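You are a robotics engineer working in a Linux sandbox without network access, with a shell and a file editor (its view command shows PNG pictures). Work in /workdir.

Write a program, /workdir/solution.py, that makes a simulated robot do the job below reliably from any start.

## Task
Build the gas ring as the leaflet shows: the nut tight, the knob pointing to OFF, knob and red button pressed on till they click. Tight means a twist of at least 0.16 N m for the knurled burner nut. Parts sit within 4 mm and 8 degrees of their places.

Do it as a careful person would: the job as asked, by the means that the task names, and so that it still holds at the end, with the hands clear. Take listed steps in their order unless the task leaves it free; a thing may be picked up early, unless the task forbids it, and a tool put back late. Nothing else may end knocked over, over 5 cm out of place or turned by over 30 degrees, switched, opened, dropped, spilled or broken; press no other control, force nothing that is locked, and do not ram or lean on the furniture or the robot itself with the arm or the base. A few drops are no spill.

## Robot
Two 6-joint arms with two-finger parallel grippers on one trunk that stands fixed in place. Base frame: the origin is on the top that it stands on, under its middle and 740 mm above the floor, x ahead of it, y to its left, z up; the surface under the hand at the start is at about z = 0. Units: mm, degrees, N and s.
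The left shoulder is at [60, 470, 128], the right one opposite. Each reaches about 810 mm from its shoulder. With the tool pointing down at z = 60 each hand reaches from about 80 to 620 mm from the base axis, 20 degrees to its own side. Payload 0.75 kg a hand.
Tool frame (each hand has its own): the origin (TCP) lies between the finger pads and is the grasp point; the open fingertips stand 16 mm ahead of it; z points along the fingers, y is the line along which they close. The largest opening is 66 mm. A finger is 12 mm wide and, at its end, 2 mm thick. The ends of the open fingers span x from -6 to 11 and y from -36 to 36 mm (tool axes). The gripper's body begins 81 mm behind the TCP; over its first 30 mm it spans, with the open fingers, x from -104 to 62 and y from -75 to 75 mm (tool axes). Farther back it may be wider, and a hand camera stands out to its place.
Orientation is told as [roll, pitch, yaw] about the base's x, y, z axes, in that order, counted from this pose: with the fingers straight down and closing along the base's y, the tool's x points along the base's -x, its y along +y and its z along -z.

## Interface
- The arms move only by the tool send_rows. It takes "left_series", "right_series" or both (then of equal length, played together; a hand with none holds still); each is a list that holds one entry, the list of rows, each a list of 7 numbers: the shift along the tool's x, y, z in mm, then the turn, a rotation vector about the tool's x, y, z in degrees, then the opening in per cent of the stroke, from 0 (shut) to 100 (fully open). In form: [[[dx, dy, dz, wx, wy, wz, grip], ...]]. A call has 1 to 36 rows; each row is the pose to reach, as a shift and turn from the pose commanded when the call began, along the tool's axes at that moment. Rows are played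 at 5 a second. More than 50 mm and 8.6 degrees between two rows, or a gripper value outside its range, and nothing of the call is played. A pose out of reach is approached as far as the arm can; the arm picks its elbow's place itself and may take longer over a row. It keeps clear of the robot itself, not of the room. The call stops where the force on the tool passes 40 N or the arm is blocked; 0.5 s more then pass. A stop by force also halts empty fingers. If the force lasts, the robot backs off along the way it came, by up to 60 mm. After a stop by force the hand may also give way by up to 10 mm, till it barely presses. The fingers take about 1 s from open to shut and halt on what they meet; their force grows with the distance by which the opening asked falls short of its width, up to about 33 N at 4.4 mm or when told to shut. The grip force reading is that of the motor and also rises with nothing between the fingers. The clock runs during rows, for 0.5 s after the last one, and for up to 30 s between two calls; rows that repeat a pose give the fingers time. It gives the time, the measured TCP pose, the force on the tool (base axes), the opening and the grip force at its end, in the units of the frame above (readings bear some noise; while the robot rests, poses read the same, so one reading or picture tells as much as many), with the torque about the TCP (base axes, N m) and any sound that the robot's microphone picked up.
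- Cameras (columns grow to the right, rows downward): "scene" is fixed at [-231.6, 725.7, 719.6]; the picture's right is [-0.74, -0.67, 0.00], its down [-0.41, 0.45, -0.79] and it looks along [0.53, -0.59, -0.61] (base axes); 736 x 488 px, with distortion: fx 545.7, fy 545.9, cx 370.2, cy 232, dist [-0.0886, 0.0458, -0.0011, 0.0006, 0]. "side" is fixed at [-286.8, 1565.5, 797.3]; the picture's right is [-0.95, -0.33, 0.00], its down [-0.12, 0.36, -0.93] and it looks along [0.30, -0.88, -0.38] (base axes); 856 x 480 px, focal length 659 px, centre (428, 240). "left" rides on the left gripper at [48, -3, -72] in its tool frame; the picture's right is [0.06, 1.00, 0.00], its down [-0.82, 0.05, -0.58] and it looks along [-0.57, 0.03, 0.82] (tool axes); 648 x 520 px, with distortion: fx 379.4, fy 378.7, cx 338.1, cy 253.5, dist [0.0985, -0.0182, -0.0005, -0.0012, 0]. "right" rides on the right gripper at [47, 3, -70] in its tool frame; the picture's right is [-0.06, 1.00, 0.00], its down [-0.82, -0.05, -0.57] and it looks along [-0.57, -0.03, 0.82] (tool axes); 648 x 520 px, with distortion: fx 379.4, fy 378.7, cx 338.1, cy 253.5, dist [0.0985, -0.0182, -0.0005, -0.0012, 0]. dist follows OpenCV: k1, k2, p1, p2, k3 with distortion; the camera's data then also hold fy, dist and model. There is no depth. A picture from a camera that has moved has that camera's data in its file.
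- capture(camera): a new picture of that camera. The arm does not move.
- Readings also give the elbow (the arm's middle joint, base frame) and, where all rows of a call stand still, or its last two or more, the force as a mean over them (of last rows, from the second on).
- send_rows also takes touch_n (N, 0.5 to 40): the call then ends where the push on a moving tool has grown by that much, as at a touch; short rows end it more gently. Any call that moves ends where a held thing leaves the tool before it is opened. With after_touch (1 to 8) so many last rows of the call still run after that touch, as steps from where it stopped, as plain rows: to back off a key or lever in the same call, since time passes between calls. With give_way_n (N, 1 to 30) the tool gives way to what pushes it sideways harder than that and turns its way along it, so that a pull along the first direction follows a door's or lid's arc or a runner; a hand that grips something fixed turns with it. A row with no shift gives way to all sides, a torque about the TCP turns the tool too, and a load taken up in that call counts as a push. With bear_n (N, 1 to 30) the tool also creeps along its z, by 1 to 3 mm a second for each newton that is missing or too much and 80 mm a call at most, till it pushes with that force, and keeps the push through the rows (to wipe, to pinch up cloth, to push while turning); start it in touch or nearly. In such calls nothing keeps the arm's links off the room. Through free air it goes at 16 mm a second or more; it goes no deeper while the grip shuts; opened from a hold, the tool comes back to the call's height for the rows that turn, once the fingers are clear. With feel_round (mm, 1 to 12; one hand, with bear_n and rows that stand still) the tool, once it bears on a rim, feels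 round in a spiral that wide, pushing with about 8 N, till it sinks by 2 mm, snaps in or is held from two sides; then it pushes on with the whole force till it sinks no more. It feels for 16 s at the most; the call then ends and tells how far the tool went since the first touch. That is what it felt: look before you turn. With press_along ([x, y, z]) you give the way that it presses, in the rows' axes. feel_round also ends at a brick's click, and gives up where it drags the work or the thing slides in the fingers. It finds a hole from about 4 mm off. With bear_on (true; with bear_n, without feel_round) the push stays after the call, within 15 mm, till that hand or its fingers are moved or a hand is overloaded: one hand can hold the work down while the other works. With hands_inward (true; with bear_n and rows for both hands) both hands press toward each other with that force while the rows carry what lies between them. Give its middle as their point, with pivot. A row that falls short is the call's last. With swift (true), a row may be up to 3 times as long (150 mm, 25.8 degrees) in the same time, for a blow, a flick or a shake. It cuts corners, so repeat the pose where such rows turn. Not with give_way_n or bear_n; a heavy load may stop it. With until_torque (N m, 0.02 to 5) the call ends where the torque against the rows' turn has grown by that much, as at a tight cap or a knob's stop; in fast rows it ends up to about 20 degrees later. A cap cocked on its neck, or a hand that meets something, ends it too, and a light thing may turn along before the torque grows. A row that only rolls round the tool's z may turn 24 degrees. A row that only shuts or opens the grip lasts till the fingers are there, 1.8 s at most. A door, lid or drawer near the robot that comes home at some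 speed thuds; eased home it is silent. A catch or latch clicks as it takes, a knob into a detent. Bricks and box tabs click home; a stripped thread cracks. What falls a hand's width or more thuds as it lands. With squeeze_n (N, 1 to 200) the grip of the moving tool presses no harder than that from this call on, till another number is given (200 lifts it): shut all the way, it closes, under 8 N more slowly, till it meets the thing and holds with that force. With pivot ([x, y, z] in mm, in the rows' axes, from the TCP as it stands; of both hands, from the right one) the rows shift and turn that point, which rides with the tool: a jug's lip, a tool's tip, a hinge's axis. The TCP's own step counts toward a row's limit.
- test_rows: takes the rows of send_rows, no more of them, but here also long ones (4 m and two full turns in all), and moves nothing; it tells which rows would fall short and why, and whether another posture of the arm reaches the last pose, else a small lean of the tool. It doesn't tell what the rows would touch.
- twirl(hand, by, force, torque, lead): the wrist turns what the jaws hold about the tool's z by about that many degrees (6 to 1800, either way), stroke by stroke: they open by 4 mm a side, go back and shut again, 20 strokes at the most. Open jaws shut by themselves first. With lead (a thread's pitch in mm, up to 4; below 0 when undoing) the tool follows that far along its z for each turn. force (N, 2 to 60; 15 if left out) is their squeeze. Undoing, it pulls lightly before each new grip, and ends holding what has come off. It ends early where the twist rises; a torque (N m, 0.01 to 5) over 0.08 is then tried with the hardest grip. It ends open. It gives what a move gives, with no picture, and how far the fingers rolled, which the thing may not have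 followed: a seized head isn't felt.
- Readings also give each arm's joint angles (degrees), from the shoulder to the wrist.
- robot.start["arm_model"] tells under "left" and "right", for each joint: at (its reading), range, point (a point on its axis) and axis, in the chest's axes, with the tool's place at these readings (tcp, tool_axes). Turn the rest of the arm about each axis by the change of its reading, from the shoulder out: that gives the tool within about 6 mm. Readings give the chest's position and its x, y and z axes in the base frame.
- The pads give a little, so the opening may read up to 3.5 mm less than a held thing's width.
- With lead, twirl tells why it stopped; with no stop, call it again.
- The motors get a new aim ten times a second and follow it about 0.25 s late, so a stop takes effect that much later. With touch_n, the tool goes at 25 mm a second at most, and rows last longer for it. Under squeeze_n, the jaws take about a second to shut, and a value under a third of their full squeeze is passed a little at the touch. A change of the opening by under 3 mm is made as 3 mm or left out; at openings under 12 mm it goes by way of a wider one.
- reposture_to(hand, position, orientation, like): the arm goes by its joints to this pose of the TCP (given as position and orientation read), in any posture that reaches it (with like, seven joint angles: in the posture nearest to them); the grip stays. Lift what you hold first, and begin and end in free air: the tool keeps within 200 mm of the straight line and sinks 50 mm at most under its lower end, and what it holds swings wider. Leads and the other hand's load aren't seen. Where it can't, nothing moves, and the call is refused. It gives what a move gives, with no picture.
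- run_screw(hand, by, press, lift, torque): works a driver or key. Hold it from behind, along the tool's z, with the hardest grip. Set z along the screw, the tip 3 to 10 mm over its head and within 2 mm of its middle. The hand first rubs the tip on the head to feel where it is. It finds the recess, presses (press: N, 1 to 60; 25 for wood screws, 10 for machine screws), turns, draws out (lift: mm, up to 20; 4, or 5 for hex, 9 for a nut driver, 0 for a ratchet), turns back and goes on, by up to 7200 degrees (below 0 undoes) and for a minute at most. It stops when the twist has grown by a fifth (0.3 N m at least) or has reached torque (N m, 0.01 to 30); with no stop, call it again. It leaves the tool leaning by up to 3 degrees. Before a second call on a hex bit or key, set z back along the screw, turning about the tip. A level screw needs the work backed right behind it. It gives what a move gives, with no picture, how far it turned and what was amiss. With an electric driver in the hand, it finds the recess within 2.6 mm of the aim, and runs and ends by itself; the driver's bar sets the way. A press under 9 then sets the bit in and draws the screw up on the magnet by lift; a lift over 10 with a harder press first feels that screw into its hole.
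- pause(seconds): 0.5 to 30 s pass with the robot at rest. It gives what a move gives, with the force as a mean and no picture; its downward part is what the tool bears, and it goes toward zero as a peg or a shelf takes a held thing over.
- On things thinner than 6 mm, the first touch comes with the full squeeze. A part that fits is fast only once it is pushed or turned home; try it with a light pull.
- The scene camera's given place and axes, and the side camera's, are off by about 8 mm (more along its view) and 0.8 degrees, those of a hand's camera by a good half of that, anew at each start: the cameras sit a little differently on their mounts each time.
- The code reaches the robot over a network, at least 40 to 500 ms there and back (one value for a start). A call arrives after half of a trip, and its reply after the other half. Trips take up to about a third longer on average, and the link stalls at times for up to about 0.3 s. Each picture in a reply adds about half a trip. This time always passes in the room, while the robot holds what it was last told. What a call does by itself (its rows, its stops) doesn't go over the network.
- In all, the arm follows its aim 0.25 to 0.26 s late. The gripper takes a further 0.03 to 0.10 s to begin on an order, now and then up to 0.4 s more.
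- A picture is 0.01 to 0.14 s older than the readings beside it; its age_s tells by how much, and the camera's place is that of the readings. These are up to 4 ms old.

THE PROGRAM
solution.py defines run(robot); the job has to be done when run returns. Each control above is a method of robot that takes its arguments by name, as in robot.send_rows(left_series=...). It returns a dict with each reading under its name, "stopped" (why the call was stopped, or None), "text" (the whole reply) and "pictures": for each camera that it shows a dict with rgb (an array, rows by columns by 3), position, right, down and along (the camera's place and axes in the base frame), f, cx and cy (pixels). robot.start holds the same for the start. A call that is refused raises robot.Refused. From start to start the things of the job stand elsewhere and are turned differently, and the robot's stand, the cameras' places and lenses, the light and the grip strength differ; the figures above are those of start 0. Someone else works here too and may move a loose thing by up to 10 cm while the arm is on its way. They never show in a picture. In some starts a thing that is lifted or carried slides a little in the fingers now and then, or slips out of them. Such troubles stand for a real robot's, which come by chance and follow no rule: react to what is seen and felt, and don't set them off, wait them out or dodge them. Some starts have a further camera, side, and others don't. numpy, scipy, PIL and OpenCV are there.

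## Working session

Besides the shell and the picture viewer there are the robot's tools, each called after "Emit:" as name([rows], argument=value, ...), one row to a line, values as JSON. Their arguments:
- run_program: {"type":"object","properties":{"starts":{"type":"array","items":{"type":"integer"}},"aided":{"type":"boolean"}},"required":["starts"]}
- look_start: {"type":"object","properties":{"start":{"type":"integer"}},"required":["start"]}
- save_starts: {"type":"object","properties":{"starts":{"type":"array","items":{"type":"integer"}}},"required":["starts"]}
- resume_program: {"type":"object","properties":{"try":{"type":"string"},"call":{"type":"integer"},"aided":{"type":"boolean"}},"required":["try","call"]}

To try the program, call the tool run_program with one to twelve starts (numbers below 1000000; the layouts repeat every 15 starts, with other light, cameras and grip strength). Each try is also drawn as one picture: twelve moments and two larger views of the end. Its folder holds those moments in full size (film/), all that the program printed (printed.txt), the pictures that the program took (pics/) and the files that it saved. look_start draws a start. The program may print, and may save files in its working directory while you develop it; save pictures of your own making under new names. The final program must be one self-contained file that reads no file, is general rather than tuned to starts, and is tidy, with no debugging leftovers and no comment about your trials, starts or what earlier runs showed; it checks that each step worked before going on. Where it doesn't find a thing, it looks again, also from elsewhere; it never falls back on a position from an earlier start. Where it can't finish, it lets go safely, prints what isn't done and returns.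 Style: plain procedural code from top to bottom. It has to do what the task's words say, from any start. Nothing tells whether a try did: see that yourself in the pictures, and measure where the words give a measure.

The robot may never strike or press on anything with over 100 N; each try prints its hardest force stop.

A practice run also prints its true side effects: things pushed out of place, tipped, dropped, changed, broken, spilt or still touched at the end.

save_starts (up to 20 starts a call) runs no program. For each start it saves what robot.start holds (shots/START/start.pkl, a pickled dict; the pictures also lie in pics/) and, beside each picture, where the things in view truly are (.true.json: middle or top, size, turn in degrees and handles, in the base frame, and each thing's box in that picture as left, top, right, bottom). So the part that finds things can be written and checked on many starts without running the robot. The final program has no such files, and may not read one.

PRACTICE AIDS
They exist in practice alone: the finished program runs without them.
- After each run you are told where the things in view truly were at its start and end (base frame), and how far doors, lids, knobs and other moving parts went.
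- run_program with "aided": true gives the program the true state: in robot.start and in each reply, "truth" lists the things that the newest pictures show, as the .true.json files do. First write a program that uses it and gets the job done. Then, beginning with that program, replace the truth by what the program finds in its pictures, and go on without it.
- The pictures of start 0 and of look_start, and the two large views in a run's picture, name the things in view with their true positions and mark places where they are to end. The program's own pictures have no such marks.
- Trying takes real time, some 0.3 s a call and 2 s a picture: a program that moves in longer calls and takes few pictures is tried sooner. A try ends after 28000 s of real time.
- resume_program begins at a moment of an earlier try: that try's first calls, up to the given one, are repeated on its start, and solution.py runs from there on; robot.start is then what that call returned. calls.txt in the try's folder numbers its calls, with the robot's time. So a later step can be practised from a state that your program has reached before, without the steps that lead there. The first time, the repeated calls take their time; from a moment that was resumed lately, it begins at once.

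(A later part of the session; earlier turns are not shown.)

View /workdir/v/a.png

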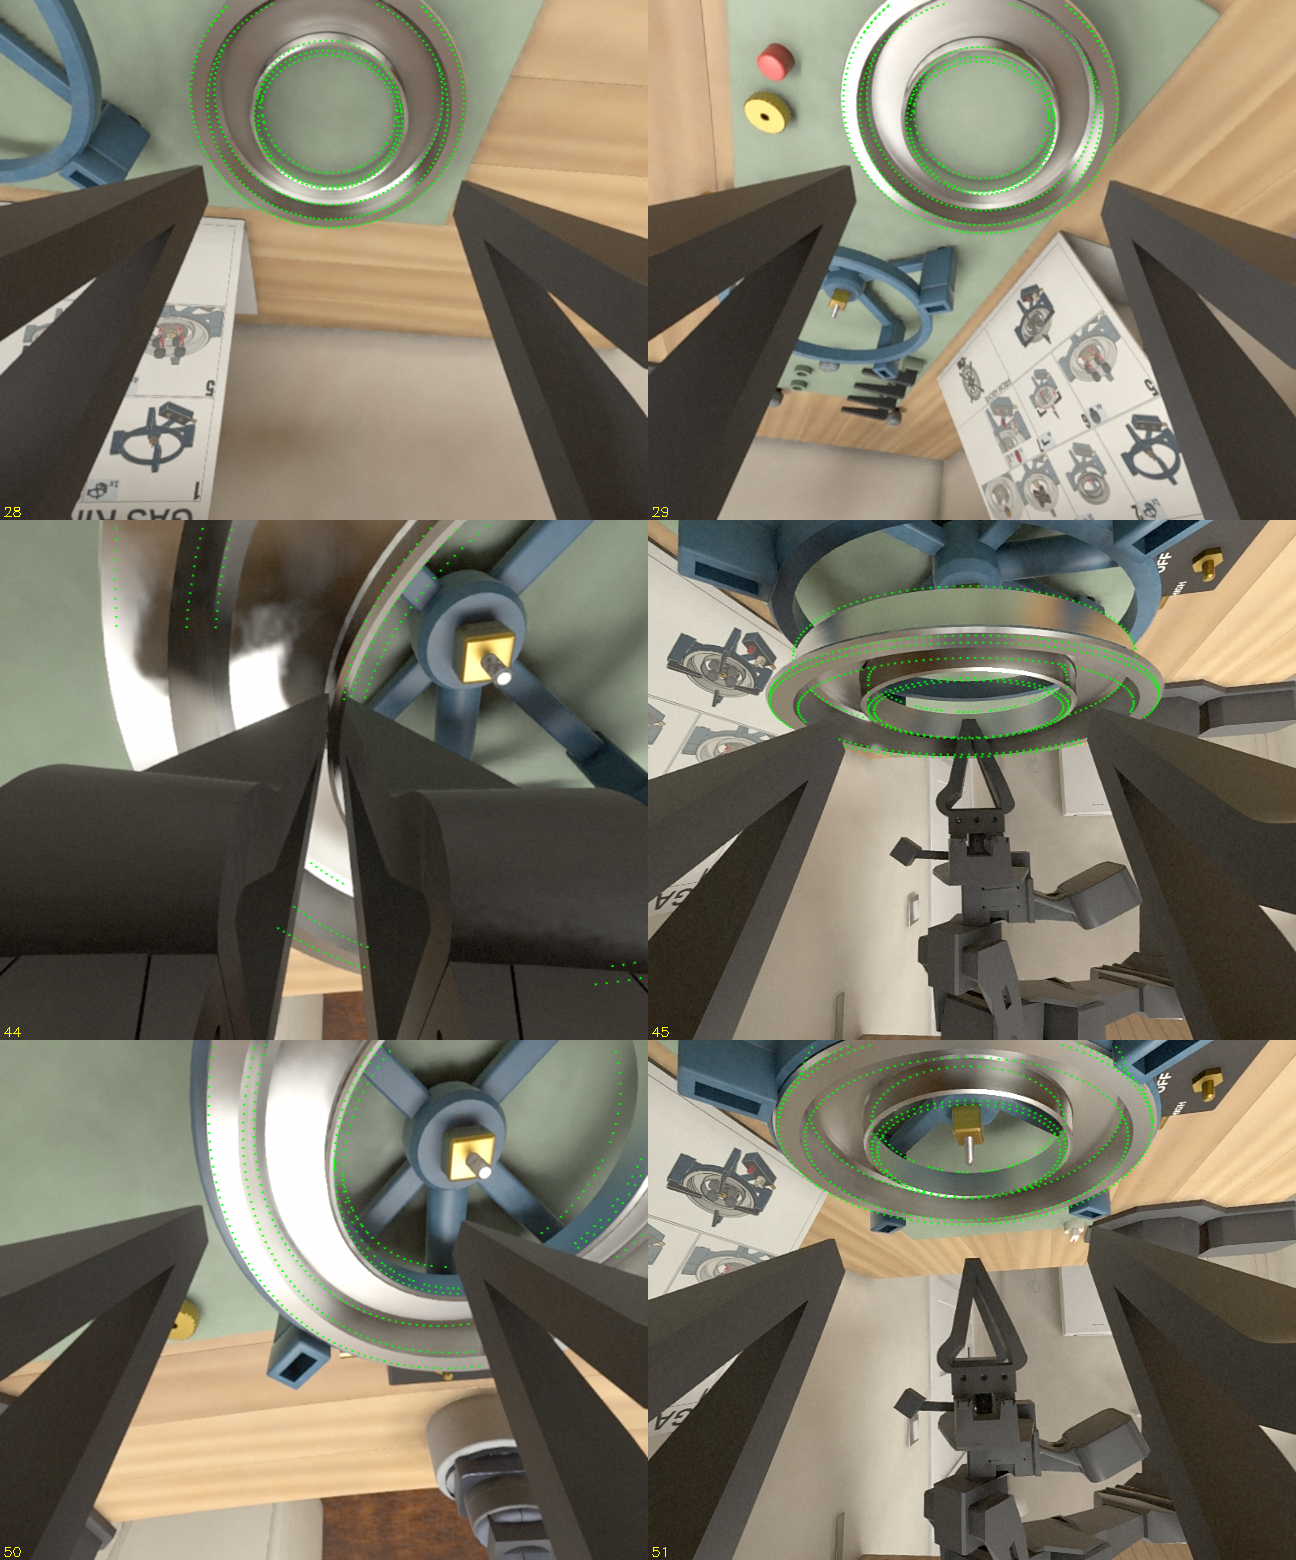

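```bash
cd /workdir && ls && wc -l src/*.py && cat build.py && cat harness.py
```

```text
__pycache__
ba.py
build.py
cal.py
core.py
dev.py
dv.py
ed.py
eng.py
fake.py
full_dev.py
harness.py
kin.py
lag.py
mdl.py
mont.py
off.py
old
pf.py
pics
plt.py
r13.sh
runs
shots
solution.py
src
start0
sv.py
t1.py
t10.py
t11.py
t12.py
t13.py
t14.py
t15.py
t16.py
t17.py
t18.py
t19.py
t2.py
t20.py
t21.py
t22.py
t23.py
t24.py
t3.py
t4.py
t5.py
t6.py
t7.py
t8.py
t9.py
v
vm.py
   91 src/1_geometry.py
  156 src/2_shapes.py
  212 src/3_arms.py
  278 src/4_vision.py
  121 src/5_room.py
  147 src/6_survey.py
  202 src/7_parts.py
  129 src/8_planning.py
  268 src/9_handling.py
  150 src/a_run.py
 1754 total
import glob
open('/workdir/core.py','w').write('\n\n'.join(open(f).read() for f in sorted(glob.glob('/workdir/src/*.py'))))
"dev only: records what the program sees"
import pickle,time,sys,os,numpy as np,cv2,traceback
import core
from core import job
np.set_printoptions(precision=2,suppress=True,linewidth=200)
class Proxy:
    def __init__(s,robot):
        s.r=robot;s.start=robot.start;s.Refused=robot.Refused;s.calls=0;s.truth={};s.log=[];s.keep(robot.start)
    def keep(s,r):
        t=r.get('truth')
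        if t:
            for th in (t if isinstance(t,list) else t.get('things',[])): s.truth.setdefault(th['name'],[]).append((s.calls,th))
    def __getattr__(s,n):
        def f(**kw):
            r=getattr(s.r,n)(**kw);s.calls+=1;s.keep(r)
            if n!='capture':
                known=('stops so far','clock','left_','right_','chest','left joints','right joints')
                ex=[l for l in r['text'].split('\n') if l.strip() and not l.startswith(known)]
                if ex and n!='test_rows': print(f'   [{s.calls} {n}]',' | '.join(ex).replace('; the commanded pose is now the measured one','')[:400])
                s.log.append((s.calls,n,kw,{k:v for k,v in r.items() if k!='pictures'}))
            else: s.last_capture=r
            return r
        return f
_look=core.look;SH=[]
def look(hand):
    shot=_look(hand);shot.n=len(SH);shot.call=job.robot.calls;r=job.robot.last_capture
    SH.append(dict(hand=hand,lens=shot.lens,joints=shot.joints,width=shot.width,call=shot.call,tag=getattr(job,'tag',''),truth=r.get('truth'),
        tone=np.median(job.arms[hand].tones or [(0.08,0.16,4.7)],axis=0),offsets=job.arms[hand].offsets,mount=job.arms[hand].mount,
        jpg=None,png=cv2.imencode('.png',r['pictures'][hand]['rgb'][...,::-1])[1]))
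    return shot
core.look=look
def state(): return {k:v for k,v in vars(job).items() if k not in('robot','debug','shots')}
def finish():
    pickle.dump(dict(shots=SH,state=state(),log=job.robot.log,truth=job.robot.truth),open('rec.pkl','wb'))
def wrap(fn,quiet=False):
    def run(robot):
        t=time.process_time();out=sys.stdout
        if quiet: sys.stdout=open('log.txt','w',buffering=1)
        try: fn(Proxy(robot))
        except Exception: traceback.print_exc(file=sys.stdout);sys.stdout is out or traceback.print_exc(file=out)
        sys.stdout=out
        if quiet: print(' | '.join(l.strip() for l in open('log.txt') if l.startswith(('Setback','Stopped','Not done','The gas')))[:600])
        print('cpu',round(time.process_time()-t),'calls',job.robot.calls,'shots',len(SH));finish()
    return run
def note(*a,shot=None,mesh=None,M=None,screens=(),tag=None,base=False):
    f=lambda v:(f'{v:.2f}' if isinstance(v,(float,np.floating)) else str(np.round(v,2 if np.abs(v).max(initial=0)<1.01 else 1)) if isinstance(v,np.ndarray) else str(v))
    if a[0] is not None: print(f'[{job.robot.calls}]'+(f'#{shot.n}' if shot else ''),' '.join(' '.join(map(f,a)).split()),flush=True)
    if shot is not None:
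        os.makedirs('vis',exist_ok=True);p=f'vis/{shot.n:03d}.jpg'
        im=cv2.imread(p) if os.path.exists(p) else np.ascontiguousarray(shot.image[...,::-1])
        if mesh is not None:
            for x,y in core.visible_edges(shot,mesh,M,screens).pixels: cv2.circle(im,(int(x*16),int(y*16)),8,(255,0,255) if base else (0,255,255),-1,cv2.LINE_AA,4)
        if not base: cv2.putText(im,f'{shot.n} {tag or a[0]}',(3,515),0,0.5,(0,255,255),1)
        cv2.imwrite(p,im,[1,92])
def where(h,G,txt):
    a=job.arms[h];note(txt,core.step_between(G@a.seating,core.tool(h)@a.seating),'F',a.force,'w',a.width)
def tell(part):
    r=job.robot.last_capture.get('truth') or [];W=core.inv(job.mat@core.pose((-307,-20,-8)));c=core.apply(W@part.pose,part.kind.mesh.centre)
    r=[t for t in r if t['name'].endswith(part.kind.name)]
    if r:
        t=min(r,key=lambda t:core.norm(c-t['centre']));print('      truth',*map(int,t['centre']),'yaw',t['yaw'],'tilt',t['tilt'],'| mine',np.round(c,1),round(core.bearing((W@part.pose)[:3,0]),1),round(180-core.tilt_of(part.pose),1))
core.note=note;core.where=where;core.tell=tell
def checkpoint(name):
    "state that a resumed try can load"
    s=state();s['parts']=[dict(vars(p),kind=p.kind.name,found=None) for p in job.parts]
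    s['arms']={h:dict(vars(a),load=[p is a.load for p in job.parts].index(True) if a.load else None) for h,a in job.arms.items()}
    pickle.dump(s,open(f'ck_{name}.pkl','wb'));print('checkpoint',name,'call',job.robot.calls)
core.checkpoint=checkpoint
def restore(robot,path):
    s=pickle.load(open('/workdir/runs/'+path+'.pkl','rb'));vars(job).clear();vars(job).update(s);job.robot=robot;K={k.name:k for k in core.KINDS}
    job.parts=[core.SimpleNamespace(**dict(p,kind=K[p['kind']])) for p in s['parts']]
    job.arms={h:core.SimpleNamespace(**dict(a,load=None if a['load'] is None else job.parts[a['load']])) for h,a in s['arms'].items()}
    job.clicks=0
    for a in job.arms.values():
        if not hasattr(a,'sag'): a.sag=a.lags.mean(0);a.play=core.PLAY;a.adrift=True
    core.take_readings(robot.pause(seconds=0.5))
    for p in job.parts:
        if p.seat is not None: p.seat=[t for t in p.kind.seats if np.allclose(t,p.seat)][0]
        vars(p).setdefault('refused',[]);vars(p).setdefault('clicked',False)
def true_parts():
    W=lambda p:core.apply(job.mat@core.pose((-307,-20,-8)),p);T={}
    for n,l in job.robot.truth.items():
        for c,t in l:
            if n.endswith(('head','support')): T[(n,tuple(t['centre']))]=t
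            else: T[n]=t
    return [(k,W(t['centre']),t) for k in core.KINDS for t in T.values() if t['name'].endswith(k.name)]
```

```bash
cd /workdir && cat src/1_geometry.py src/2_shapes.py src/3_arms.py
```

```text
"""Builds the gas ring as its leaflet shows.

The hand cameras are first calibrated against the stand, the mat and the fingers. Each part is then
found by its colour, measured by fitting its shape to the pictures, picked up, measured again in the
fingers and put in its place. Lengths are in mm, angles in degrees, poses are 4 x 4 matrices.
"""
import functools
import itertools
from types import SimpleNamespace

import cv2
import numpy as np
from numpy.linalg import inv, norm
from scipy.optimize import least_squares
from scipy.spatial import cKDTree
from scipy.spatial.transform import Rotation

HANDS = ("left", "right")
job = SimpleNamespace()  # the robot and all that is known about it and the table; filled by begin()


# ---------------------------------------------------------------- geometry

def pose(shift=(0, 0, 0), turn=(0, 0, 0)):
    """Pose from a shift and a rotation vector."""
    T = np.eye(4)
    T[:3, :3] = cv2.Rodrigues(np.radians(np.array(turn, float)))[0]
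    T[:3, 3] = shift
    return T


def yaw(angle, shift=(0, 0, 0)):
    return pose(shift, (0, 0, angle))


def pitch(angle, shift=(0, 0, 0)):
    return pose(shift, (0, angle, 0))


def rise(height):
    return pose((0, 0, height))


def apply(T, points):
    return np.asarray(points, float) @ T[:3, :3].T + T[:3, 3]


def turn_of(T):
    return Rotation.from_matrix(T[:3, :3]).as_rotvec(degrees=True)


def nudge(T, step, about=(0, 0, 0)):
    """T shifted by step[:3] and turned by step[3:] about its own point `about`, along the outer axes."""
    centre = apply(T, about)
    return pose(centre + step[:3], step[3:]) @ pose(-centre) @ T


def step_between(A, B):
    """The step that nudges A into B."""
    return np.r_[B[:3, 3] - A[:3, 3], turn_of(B @ inv(A))]


def angle_between(a, b):
    return np.degrees(np.arctan2(norm(np.cross(a, b)), np.dot(a, b)))


def bearing(v):
    return np.degrees(np.arctan2(v[1], v[0]))


def heading(angle):
    return np.array([np.cos(np.radians(angle)), np.sin(np.radians(angle)), 0])


def project(lens, points):
    """Pixels of points given in the camera's axes."""
    depth = np.maximum(points[..., 2], 1.0)
    x, y = points[..., 0] / depth, points[..., 1] / depth
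    k1, k2, p1, p2 = lens.dist[:4]
    r = np.minimum(x * x + y * y, 2.5)
    gain = 1 + k1 * r + k2 * r * r
    return np.stack([lens.fx * (x * gain + 2 * p1 * x * y + p2 * (r + 2 * x * x)) + lens.cx,
                     lens.fy * (y * gain + p1 * (r + 2 * y * y) + 2 * p2 * x * y) + lens.cy], -1)


def on_plane(lens, camera, pixels, height):
    """Where the rays through these pixels meet a level plane; rays that miss it end far away."""
    matrix = np.array([[lens.fx, 0, lens.cx], [0, lens.fy, lens.cy], [0, 0, 1]])
    flat = cv2.undistortPoints(np.array(pixels, float).reshape(-1, 1, 2), matrix, lens.dist).reshape(-1, 2)
    rays = np.c_[flat, np.ones(len(flat))] @ camera[:3, :3].T
    return camera[:3, 3] + rays * ((height - camera[2, 3]) / np.minimum(rays[:, 2], -1e-3))[:, None]
# ---------------------------------------------------------------- shapes

def circle(radius, corners):
    angles = np.arange(corners) * 2 * np.pi / corners
    return max(radius, 1e-3) * np.c_[np.cos(angles), np.sin(angles)]


def rectangle(x0, x1, y0, y1):
    return np.array([[x0, y0], [x1, y0], [x1, y1], [x0, y1]], float)


def rounded(*corners):
    """An outline from (x, y, cut, pieces): each corner is cut back along both sides and joined by an arc in pieces."""
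    points = []
    for before, (x, y, cut, pieces), after in zip(corners[-1:] + corners, corners, corners[1:] + corners[:1]):
        a, b = (np.subtract(end[:2], (x, y)) / norm(np.subtract(end[:2], (x, y))) for end in (before, after))
        points += [(x, y) + cut * (a * (1 - np.sin(t)) + b * (1 - np.cos(t))) for t in np.linspace(0, np.pi / 2, pieces + 1)]
    return np.array(points)


def loft(colour, loops, T=np.eye(4)):
    """A solid through (outline, height) loops: outer walls run upward, inner walls downward."""
    vertices = np.concatenate([np.c_[loop, np.full(len(loop), z)] for loop, z in loops])
    n = len(loops[0][0])
    i, j = np.arange(n), (np.arange(n) + 1) % n
    faces = np.concatenate([np.c_[i, j, j + n, i + n] + k * n for k in range(len(loops) - 1)])
    return colour, apply(T, vertices), faces


def lathe(colour, profile, corners=32, T=np.eye(4)):
    return loft(colour, [(circle(r, corners), z) for r, z in profile], T)


def shrunk(outline, hub=None):
    """The outline drawn together to a point, which closes a loft."""
    hub = outline.mean(0) if hub is None else hub
    return hub + (outline - hub) * 1e-4


def prism(colour, outline, z0, z1, T=np.eye(4), top=None, hub=None):
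    top = outline if top is None else top
    return loft(colour, [(shrunk(outline, hub), z0), (outline, z0), (top, z1), (shrunk(top, hub), z1)], T)


def block(colour, x0, x1, y0, y1, z0, z1, T=np.eye(4)):
    return prism(colour, rectangle(x0, x1, y0, y1), z0, z1, T)


def spot(colour, outline, T):
    """A flat mark that faces along the z of T."""
    return loft(colour, [(outline, 0), (shrunk(outline), 0)], T)


def surface_points(quads, spacing=4.0):
    points = []
    for a, b, c, d in quads:
        s = np.linspace(0, 1, int(max(norm(b - a), norm(c - d)) / spacing) + 2)[:, None, None]
        t = np.linspace(0, 1, int(max(norm(d - a), norm(c - b)) / spacing) + 2)[None, :, None]
        points.append(((a + (b - a) * s) * (1 - t) + (d + (c - d) * s) * t).reshape(-1, 3))
    points = np.concatenate(points)
    return points[np.unique(np.round(points / spacing), axis=0, return_index=True)[1]]


def shape(*solids):
    """Joins solids into a mesh with its edges and a cloud of points on its surface."""
    starts = np.cumsum([0] + [len(solid[1]) for solid in solids])
    vertices = np.concatenate([solid[1] for solid in solids])
    faces = np.concatenate([solid[2] + start for solid, start in zip(solids, starts)])
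    colours = np.array([solid[0] for solid in solids for _ in solid[2]])
    quads = vertices[faces]
    normals = np.cross(quads[:, 2] - quads[:, 0], quads[:, 3] - quads[:, 1])
    normals /= norm(normals, axis=1, keepdims=True) + 1e-12
    owner = {(a, b): k for k, face in enumerate(faces) for a, b in zip(face, np.roll(face, -1))}
    edges = np.array([(a, b, k, owner.get((b, a), k)) for (a, b), k in owner.items()
                      if norm(vertices[a] - vertices[b]) > 0.05 and (a < b or (b, a) not in owner)])
    flatness = np.where(edges[:, 2] == edges[:, 3], 0, (normals[edges[:, 2]] * normals[edges[:, 3]]).sum(1))
    bent = flatness < 0.99999
    return SimpleNamespace(vertices=vertices, faces=faces, colours=colours, normals=normals, edges=edges[bent],
                           sharp=flatness[bent] < 0.82, cloud=surface_points(quads),
                           painted=np.concatenate([[np.ptp(v[:, 2]) < 1e-6] * len(f) for _, v, f in solids]),
                           centre=(vertices.min(0) + vertices.max(0)) / 2)


SOCKET_ANGLES = (45, 135, 225, 315)
KNOB_SPINDLE, BUTTON_SPINDLE = (-142.0, 0.0), (-142.0, -53.6)
SUPPORT_HOLDERS = [(113.5, -180 - 58 * k, 0) for k in range(4)]
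HEAD_CUPS = list(itertools.product((-111.3, -47.2), (-360, -295), [0]))
MAT_TOP = 8.0


def stand_solids():
    """The stand about the foot of its ring's axis, with the valve box toward -x."""
    solids = [lathe("blue", [(98.2, 56.3), (108, 56.3), (108, 72.1), (98.2, 72.1), (98.2, 56.3)], 72),
              lathe("blue", [(22.1, 8), (22.1, 30.2), (20, 30.2), (20, 36), (0, 36)], 24),
              lathe("blue", [(10.1, 15), (10.1, 120)], 16, pitch(-90, (0, 0, 19.8))),
              block("brass", -8.5, 8.5, -8.5, 8.5, 36, 53.1),
              lathe("other", [(2.9, 53.1), (2.9, 70), (0, 70)], 12),
              block("other", -162.5, -114.7, -76.6, 36.8, 0, 33.2),
              lathe("brass", [(5.3, 36.8), (5.3, 69.9), (0, 69.9)], 12, pose((-138.1, 0, 18), (-90, 0, 0)))]
    wall, hole = rectangle(107.9, 138.4, -9.7, 9.7), rectangle(112.8, 133.8, -4.95, 4.95)
    for angle in SOCKET_ANGLES:
        solids += [loft("blue", [(wall, 58.6), (wall, 80), (hole, 80), (hole, 58.6)], yaw(angle)),
                   block("blue", 104.7, 137.5, -9.6, 9.6, 0, 56.3, yaw(angle)),
                   block("blue", 15, 105.7, -6.6, 6.6, 9.2, 18.5, yaw(angle))]
    for x, y in (KNOB_SPINDLE, BUTTON_SPINDLE):
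        solids += [lathe("brass", [(8.1, 33.2), (8.1, 37.1), (0, 37.1)], 6, pose((x, y, 0))),
                   lathe("brass", [(2.8, 37.1), (2.8, 46.2), (0, 46.2)], 12, pose((x, y, 0)))]
    return solids


def cross_solids():
    tip = [38.3 * heading(0) + 13 * heading(a) for a in np.linspace(-90, 90, 11)]
    fillet = [(21, 21, 0) + 8 * heading(a) for a in np.linspace(-90, -180, 5)]
    outline = np.concatenate([apply(yaw(a), tip + fillet) for a in range(0, 360, 90)])[:, :2]
    square = 9.5 * outline / np.abs(outline).max(1, keepdims=True)
    body = loft("rust", [(outline, 0), (outline, 20), (square, 20), (square, 0), (outline, 0)])
    return [body] + [spot("black", circle(8.5, 24), yaw(a) @ pose((38, 0, 20.05))) for a in range(0, 360, 90)]


def knob_solids():
    """The knob with its mark toward +x."""
    bar = [(rounded(*[(x, y, 2.1 - inset, 3) for x, y in rectangle(inset - 14.8, 14.8 - inset, inset - 5.8, 5.8 - inset)]), z)
           for inset, z in rounded((0, 12, 0, 0), (0, 26.1, 2, 3), (2, 26.1, 0, 0))[:-1]]
    return [lathe("white", rounded((0, 0, 0, 0), (15.4, 0, 0, 0), (14.7, 13.6, 1.5, 3), (0, 13.6, 0, 0))),
            loft("white", bar + [(shrunk(bar[0][0]), 26.1)]),
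            spot("red", rectangle(0.5, 13.5, -1.5, 1.5), rise(26.4))]


def finger_solids(width, base=False):
    """The fingers at an opening, in the tool's axes, with or without their bulky bases."""
    solids = []
    for side in (1, -1):
        def section(x0, x1, y0, y1):
            return rectangle(x0, x1, *sorted((side * (width / 2 + y0), side * (width / 2 + y1))))
        solids.append(prism("black", section(-19.4, 18.1, 5, 25.8), -34, 16, top=section(-1.35, 8.6, 0, 2)))
        if base:
            solids.append(prism("black", section(-21, 36, 8, 42), -42, -35))
    return solids


BORE = spot("black", circle(3, 12), pitch(180, (0, 0, -0.05)))
STAND = shape(*stand_solids())
MAT = shape(block("mat", -150, 150, -400, 400, -MAT_TOP, 0))
MAT_FITTINGS = shape(*[block("mat", -15.5, 15.5, -9.5, 9.5, 0, 20, pose(place)) for place in SUPPORT_HOLDERS],
                     *[lathe("mat", [(14, 0), (14, 11), (8.5, 11), (8.5, 0)], 16, pose(place)) for place in HEAD_CUPS])
RING = shape(lathe("steel", [(56, 0), (90, 0), (96, 24), (104, 24), (104, 26), (94, 26), (88, 3), (59, 3), (59, 20),
                             (56, 20), (56, 0)], 72))
CROSS = shape(*cross_solids())
NUT = shape(lathe("brass", [(3.2, 2.5), (14.3, 2.5), (14.0, 16), (3.2, 16), (3.2, 2.5)]),
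            lathe("brass", [(3.2, 2.5), (3.2, 0), (8, 0), (8, 2.5)], 16))
HEAD = shape(lathe("grey", [(7.6, 14.2), (15.3, 14.2), (15.35, 27.2), (14.5, 29.6), (12.6, 31.8), (9.3, 33.7), (0, 34)]),
             lathe("black", [(0, 0), (7.6, 0), (7.6, 14.2)], 24))
SUPPORT = shape(prism("black", rounded((9.9, 0, 1.8, 1), (9.9, 44, 6, 4), (-76.4, 44, 2.3, 3), (-76.4, 36.1, 2.3, 3),
                                       (-9.9, 27.1, 4.5, 3), (-9.9, 0, 1.8, 1)), -4.4, 4.4, pose(turn=(90, 0, 0)), hub=(0, 35)))
KNOB = shape(*knob_solids(), BORE)
BUTTON = shape(lathe("red", rounded((0, 0, 0, 0), (9.4, 0, 0, 0), (8.9, 18.6, 1, 3), (0, 18.6, 0, 0))), BORE)
# ---------------------------------------------------------------- arms

SHOULDER = {"left": np.array([60.0, 470, 128]), "right": np.array([60.0, -470, 128])}
UPPER_ARM, FOREARM, WRIST_TO_TCP = (60.0, 0, 300), 300.0, 199.7
JOINT_LOW, JOINT_HIGH = np.array([-165, -98, 26, -150, 10, -168]), np.array([165, 66, 172, 150, 121, 168])
PLAY = np.array([0.14, 0.95, 0.35, 0.14, 0.2, 0.17])  # about how far each joint trails its command
MOST_SAG = np.array([0.8, 3.0, 2.5, 1.5, 2.0, 1.5])  # and how far its weight may pull it off
FINGERS_DOWN = pitch(180)
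STROKE = 66.0


class Unfinished(Exception):
    """The job cannot go on."""


class Setback(Exception):
    """A step has gone wrong, and can be tried again."""


def side_of(hand):
    return 1 if hand == "left" else -1


def other(hand):
    return "right" if hand == "left" else "left"


def forward(hand, q):
    elbow = yaw(q[0], SHOULDER[hand]) @ pitch(q[1]) @ pitch(q[2], UPPER_ARM)
    return elbow @ yaw(q[3], (0, 0, FOREARM)) @ pitch(q[4]) @ yaw(q[5]) @ rise(WRIST_TO_TCP)


def joints_for(hand, T):
    """Joint angles for one tool pose or a stack of them; beyond its reach the elbow is stretched."""
    wrist = T[..., :3, 3] - T[..., :3, 2] * WRIST_TO_TCP - SHOULDER[hand]
    upper, crook = norm(UPPER_ARM), np.arctan2(UPPER_ARM[0], UPPER_ARM[2])
    waist = np.arctan2(wrist[..., 1], wrist[..., 0])
    bend = np.arccos(np.clip(((wrist ** 2).sum(-1) - upper ** 2 - FOREARM ** 2) / (2 * upper * FOREARM), -1, 1))
    lean = (np.arctan2(norm(wrist[..., :2], axis=-1), wrist[..., 2])
            - np.arctan2(FOREARM * np.sin(bend), upper + FOREARM * np.cos(bend)))
    forearm = Rotation.from_euler("ZY", np.stack([waist, lean + bend], -1)).as_matrix()
    M = forearm.swapaxes(-1, -2) @ T[..., :3, :3]
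    return np.degrees(np.stack([waist, lean - crook, bend + crook, np.arctan2(M[..., 1, 2], M[..., 0, 2]),
                                np.arccos(np.clip(M[..., 2, 2], -1, 1)), np.arctan2(M[..., 2, 1], -M[..., 2, 0])], -1))


def joint_room(hand, T):
    """Degrees left to the nearest joint limit at true tool poses; below zero they are out of reach."""
    q = joints_for(hand, T) - job.arms[hand].offsets
    return np.minimum(q - JOINT_LOW, JOINT_HIGH - q).min(-1)


def loading(q):
    """How friction grows in the joints as the arm reaches out."""
    reach = 305 * np.sin(np.radians(q[1] + 11)) + FOREARM * np.sin(np.radians(q[1] + q[2]))
    return np.array([1, 0.2 + 0.0024 * reach, 1, 1, 1, 1])


def tool(hand):
    """Where the tool truly is."""
    arm = job.arms[hand]
    return forward(hand, arm.joints + arm.offsets)


def take_readings(reply):
    for hand, arm in job.arms.items():
        arm.read = pose(reply[hand + "_position"])
        arm.read[:3, :3] = Rotation.from_euler("xyz", reply[hand + "_orientation"], degrees=True).as_matrix()
        arm.read = arm.read @ FINGERS_DOWN
        arm.joints = joints_for(hand, arm.read)
        arm.posture, arm.width = list(reply[hand + "_joint angles"]), reply[hand + "_grip_width"]
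        arm.force = np.array(reply[hand + "_wrist_force"])
        if arm.load:
            arm.load.pose = tool(hand) @ arm.seating
    job.clicks += any(sound in str(reply.get("heard")) for sound in ("click", "snap"))
    return reply


def rows_for(hand, commands):
    arm = job.arms[hand]
    origin, turn, rows = inv(forward(hand, arm.command)), np.zeros(3), []
    for step in [origin @ forward(hand, q) for q in commands]:
        short = turn_of(step)
        turn = min(short, short * (1 - 360 / max(norm(short), 1e-6)), key=lambda way: norm(way - turn))
        rows.append([*map(float, step[:3, 3]), *map(float, turn), 100 * arm.opening / STROKE])
    return rows


def in_short_steps(hand, commands):
    """The commands, with more put between those that lie too far apart for one row."""
    steps = []
    for before, after in zip([job.arms[hand].command, *commands], commands):
        change = step_between(forward(hand, before), forward(hand, after))
        only_rolls = np.allclose(before[:5], after[:5])
        count = int(max(norm(change[:3]) / 45, norm(change[3:]) / (22 if only_rolls else 8))) + 1
        steps += list(np.linspace(before, after, count + 1)[1:])
    return steps


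def send(hand, commands, opening=None, **options):
    """Plays commanded joint angles as rows. Returns the reply, with `done` if all of them were played."""
    arm, commands = job.arms[hand], in_short_steps(hand, commands)
    arm.opening = arm.opening if opening is None else float(np.clip(opening, 0, STROKE))
    for first in range(0, len(commands), 18):
        chunk = commands[first:first + 18]
        reply = take_readings(job.robot.send_rows(**{hand + "_series": [rows_for(hand, chunk)]}, **options))
        reply["done"] = not reply["stopped"] and "out of reach" not in reply["text"]
        arm.command = chunk[-1]
        if not reply["done"] or "bear_n" in options:
            arm.command, arm.adrift = arm.joints, True
        if arm.load and arm.width < 0.4 * arm.grasp.width:
            part, arm.load = arm.load, None
            part.held = False
            raise Setback(f"the {part.kind.name} has slipped out of the fingers")
        if not reply["done"]:
            break
    return reply


def renew_command(hand):
    """After a stop the commanded pose is only roughly known; this sets it anew, which needs free air."""
    arm = job.arms[hand]
    T = forward(hand, arm.joints + arm.sag)
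    orientation = Rotation.from_matrix((T @ FINGERS_DOWN)[:3, :3]).as_euler("xyz", degrees=True)
    try:
        reply = job.robot.reposture_to(hand=hand, position=T[:3, 3].tolist(), orientation=orientation.tolist(), like=arm.posture)
    except job.robot.Refused:
        return
    arm.command, arm.adrift = joints_for(hand, T), bool(reply["stopped"])
    note('renewed', hand, joints_for(hand, T) - arm.joints, reply['clock'])
    take_readings(reply)


def follow(hand, path, opening=None, free=True, **options):
    """Moves through true joint angles. Friction makes each joint trail its command and weight pulls it off, so it is
    commanded ahead by both; a move through free air brings them up to date."""
    arm = job.arms[hand]
    start, lag, ways = arm.joints, arm.command - arm.joints, np.zeros(6)
    path, commands = np.array(path) - arm.offsets, []
    turned_up = lag > arm.sag
    for before, q in zip([start, *path], path):
        turning = np.abs(q - before) > 0.03
        ways = np.where(turning, np.sign(q - before), ways)
        lag = np.where(turning, arm.sag + ways * arm.play * loading(q), lag)
        commands.append(q + lag)
    reply = send(hand, commands + commands[-1:] * 2, opening, **options)
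    if free and reply["done"]:
        miss = np.clip(path[-1] - arm.joints, -2, 2) * np.abs(ways)
        usual = np.clip(miss, -PLAY - 0.3, PLAY + 0.3)
        reversed_nearby = ((ways > 0) != turned_up) & (np.abs(path - start).max() < 8)
        play = np.clip(arm.play + 0.2 * ways * usual * reversed_nearby, 0.6 * PLAY, 1.4 * PLAY)
        sag = arm.sag + miss - 0.35 * usual + ways * (arm.play - play) * loading(path[-1])
        arm.sag, arm.play = np.clip(sag, -MOST_SAG, MOST_SAG), play
    return reply


def line(hand, start, end, pace):
    """Joint angles along a straight line, at most `pace` mm apart."""
    step = step_between(start, end)
    count = int(max(norm(step[:3]) / pace, norm(step[3:]) / 6)) + 1
    return [joints_for(hand, nudge(start, step * (k + 1) / count)) for k in range(count)]


def move(hand, T, pace=20, opening=None, **options):
    return follow(hand, line(hand, tool(hand), T, pace), opening, **options)


def settle(hand, T, within=0.5):
    """Moves to T and corrects until the tool is over it; a small error in height is left alone."""
    for attempt in range(7):
        miss = step_between(T, tool(hand))
        if norm(miss[:2]) < within * (1 + attempt / 4) and abs(miss[2]) < 1.5 and norm(miss[3:]) < 0.7:
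            return True
        held_up = attempt > 2 and norm(miss[:3]) > 7
        if held_up or not move(hand, rise(miss[2] - 0.3 if abs(miss[2]) < 1.2 else 0) @ T, 6)["done"]:
            return False
    return norm(step_between(T, tool(hand))[:3]) < 3


def grip(hand, opening, **options):
    """Opens or shuts the fingers and returns the width that they reach."""
    send(hand, [job.arms[hand].command] * 3, opening, **options)
    return job.arms[hand].width


def roll(hand, angle, pace=20, **options):
    """Turns the last joint alone to an angle. Returns whether it got there."""
    command = job.arms[hand].command
    count = int(abs(angle - command[5]) / pace) + 1
    return send(hand, list(np.linspace(command, np.r_[command[:5], angle], count + 1)[1:]), **options)["done"]


def bear_down(hand, force, rows=2, **options):
    """Presses straight down with a force."""
    return send(hand, [job.arms[hand].command] * rows, bear_n=force, press_along=(-tool(hand)[2, :3]).tolist(), **options)


def swing(hand, start, end, height):
    """Tool poses along a move by the joints that rises to at least `height` between its ends."""
    q0, q1 = joints_for(hand, start), joints_for(hand, end)
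    count = 2
    while True:
        even = np.linspace(0, 1, count + 1)
        shares = (even + even ** 2 * (3 - 2 * even)) / 2
        poses = np.array([forward(hand, q0 + (q1 - q0) * share) for share in shares])
        ramps = np.minimum(start[2, 3] + 700 * shares, end[2, 3] + 700 * (1 - shares))
        poses[:, 2, 3] = np.maximum(poses[:, 2, 3], np.minimum(ramps, height))
        steps = np.array([step_between(A, B) for A, B in zip(poses, poses[1:])])
        excess = max(norm(steps[:, :3], axis=1).max() / 32, norm(steps[:, 3:], axis=1).max() / 6.5)
        if excess <= 1:
            return poses[1:]
        count = int(count * excess) + 1
```

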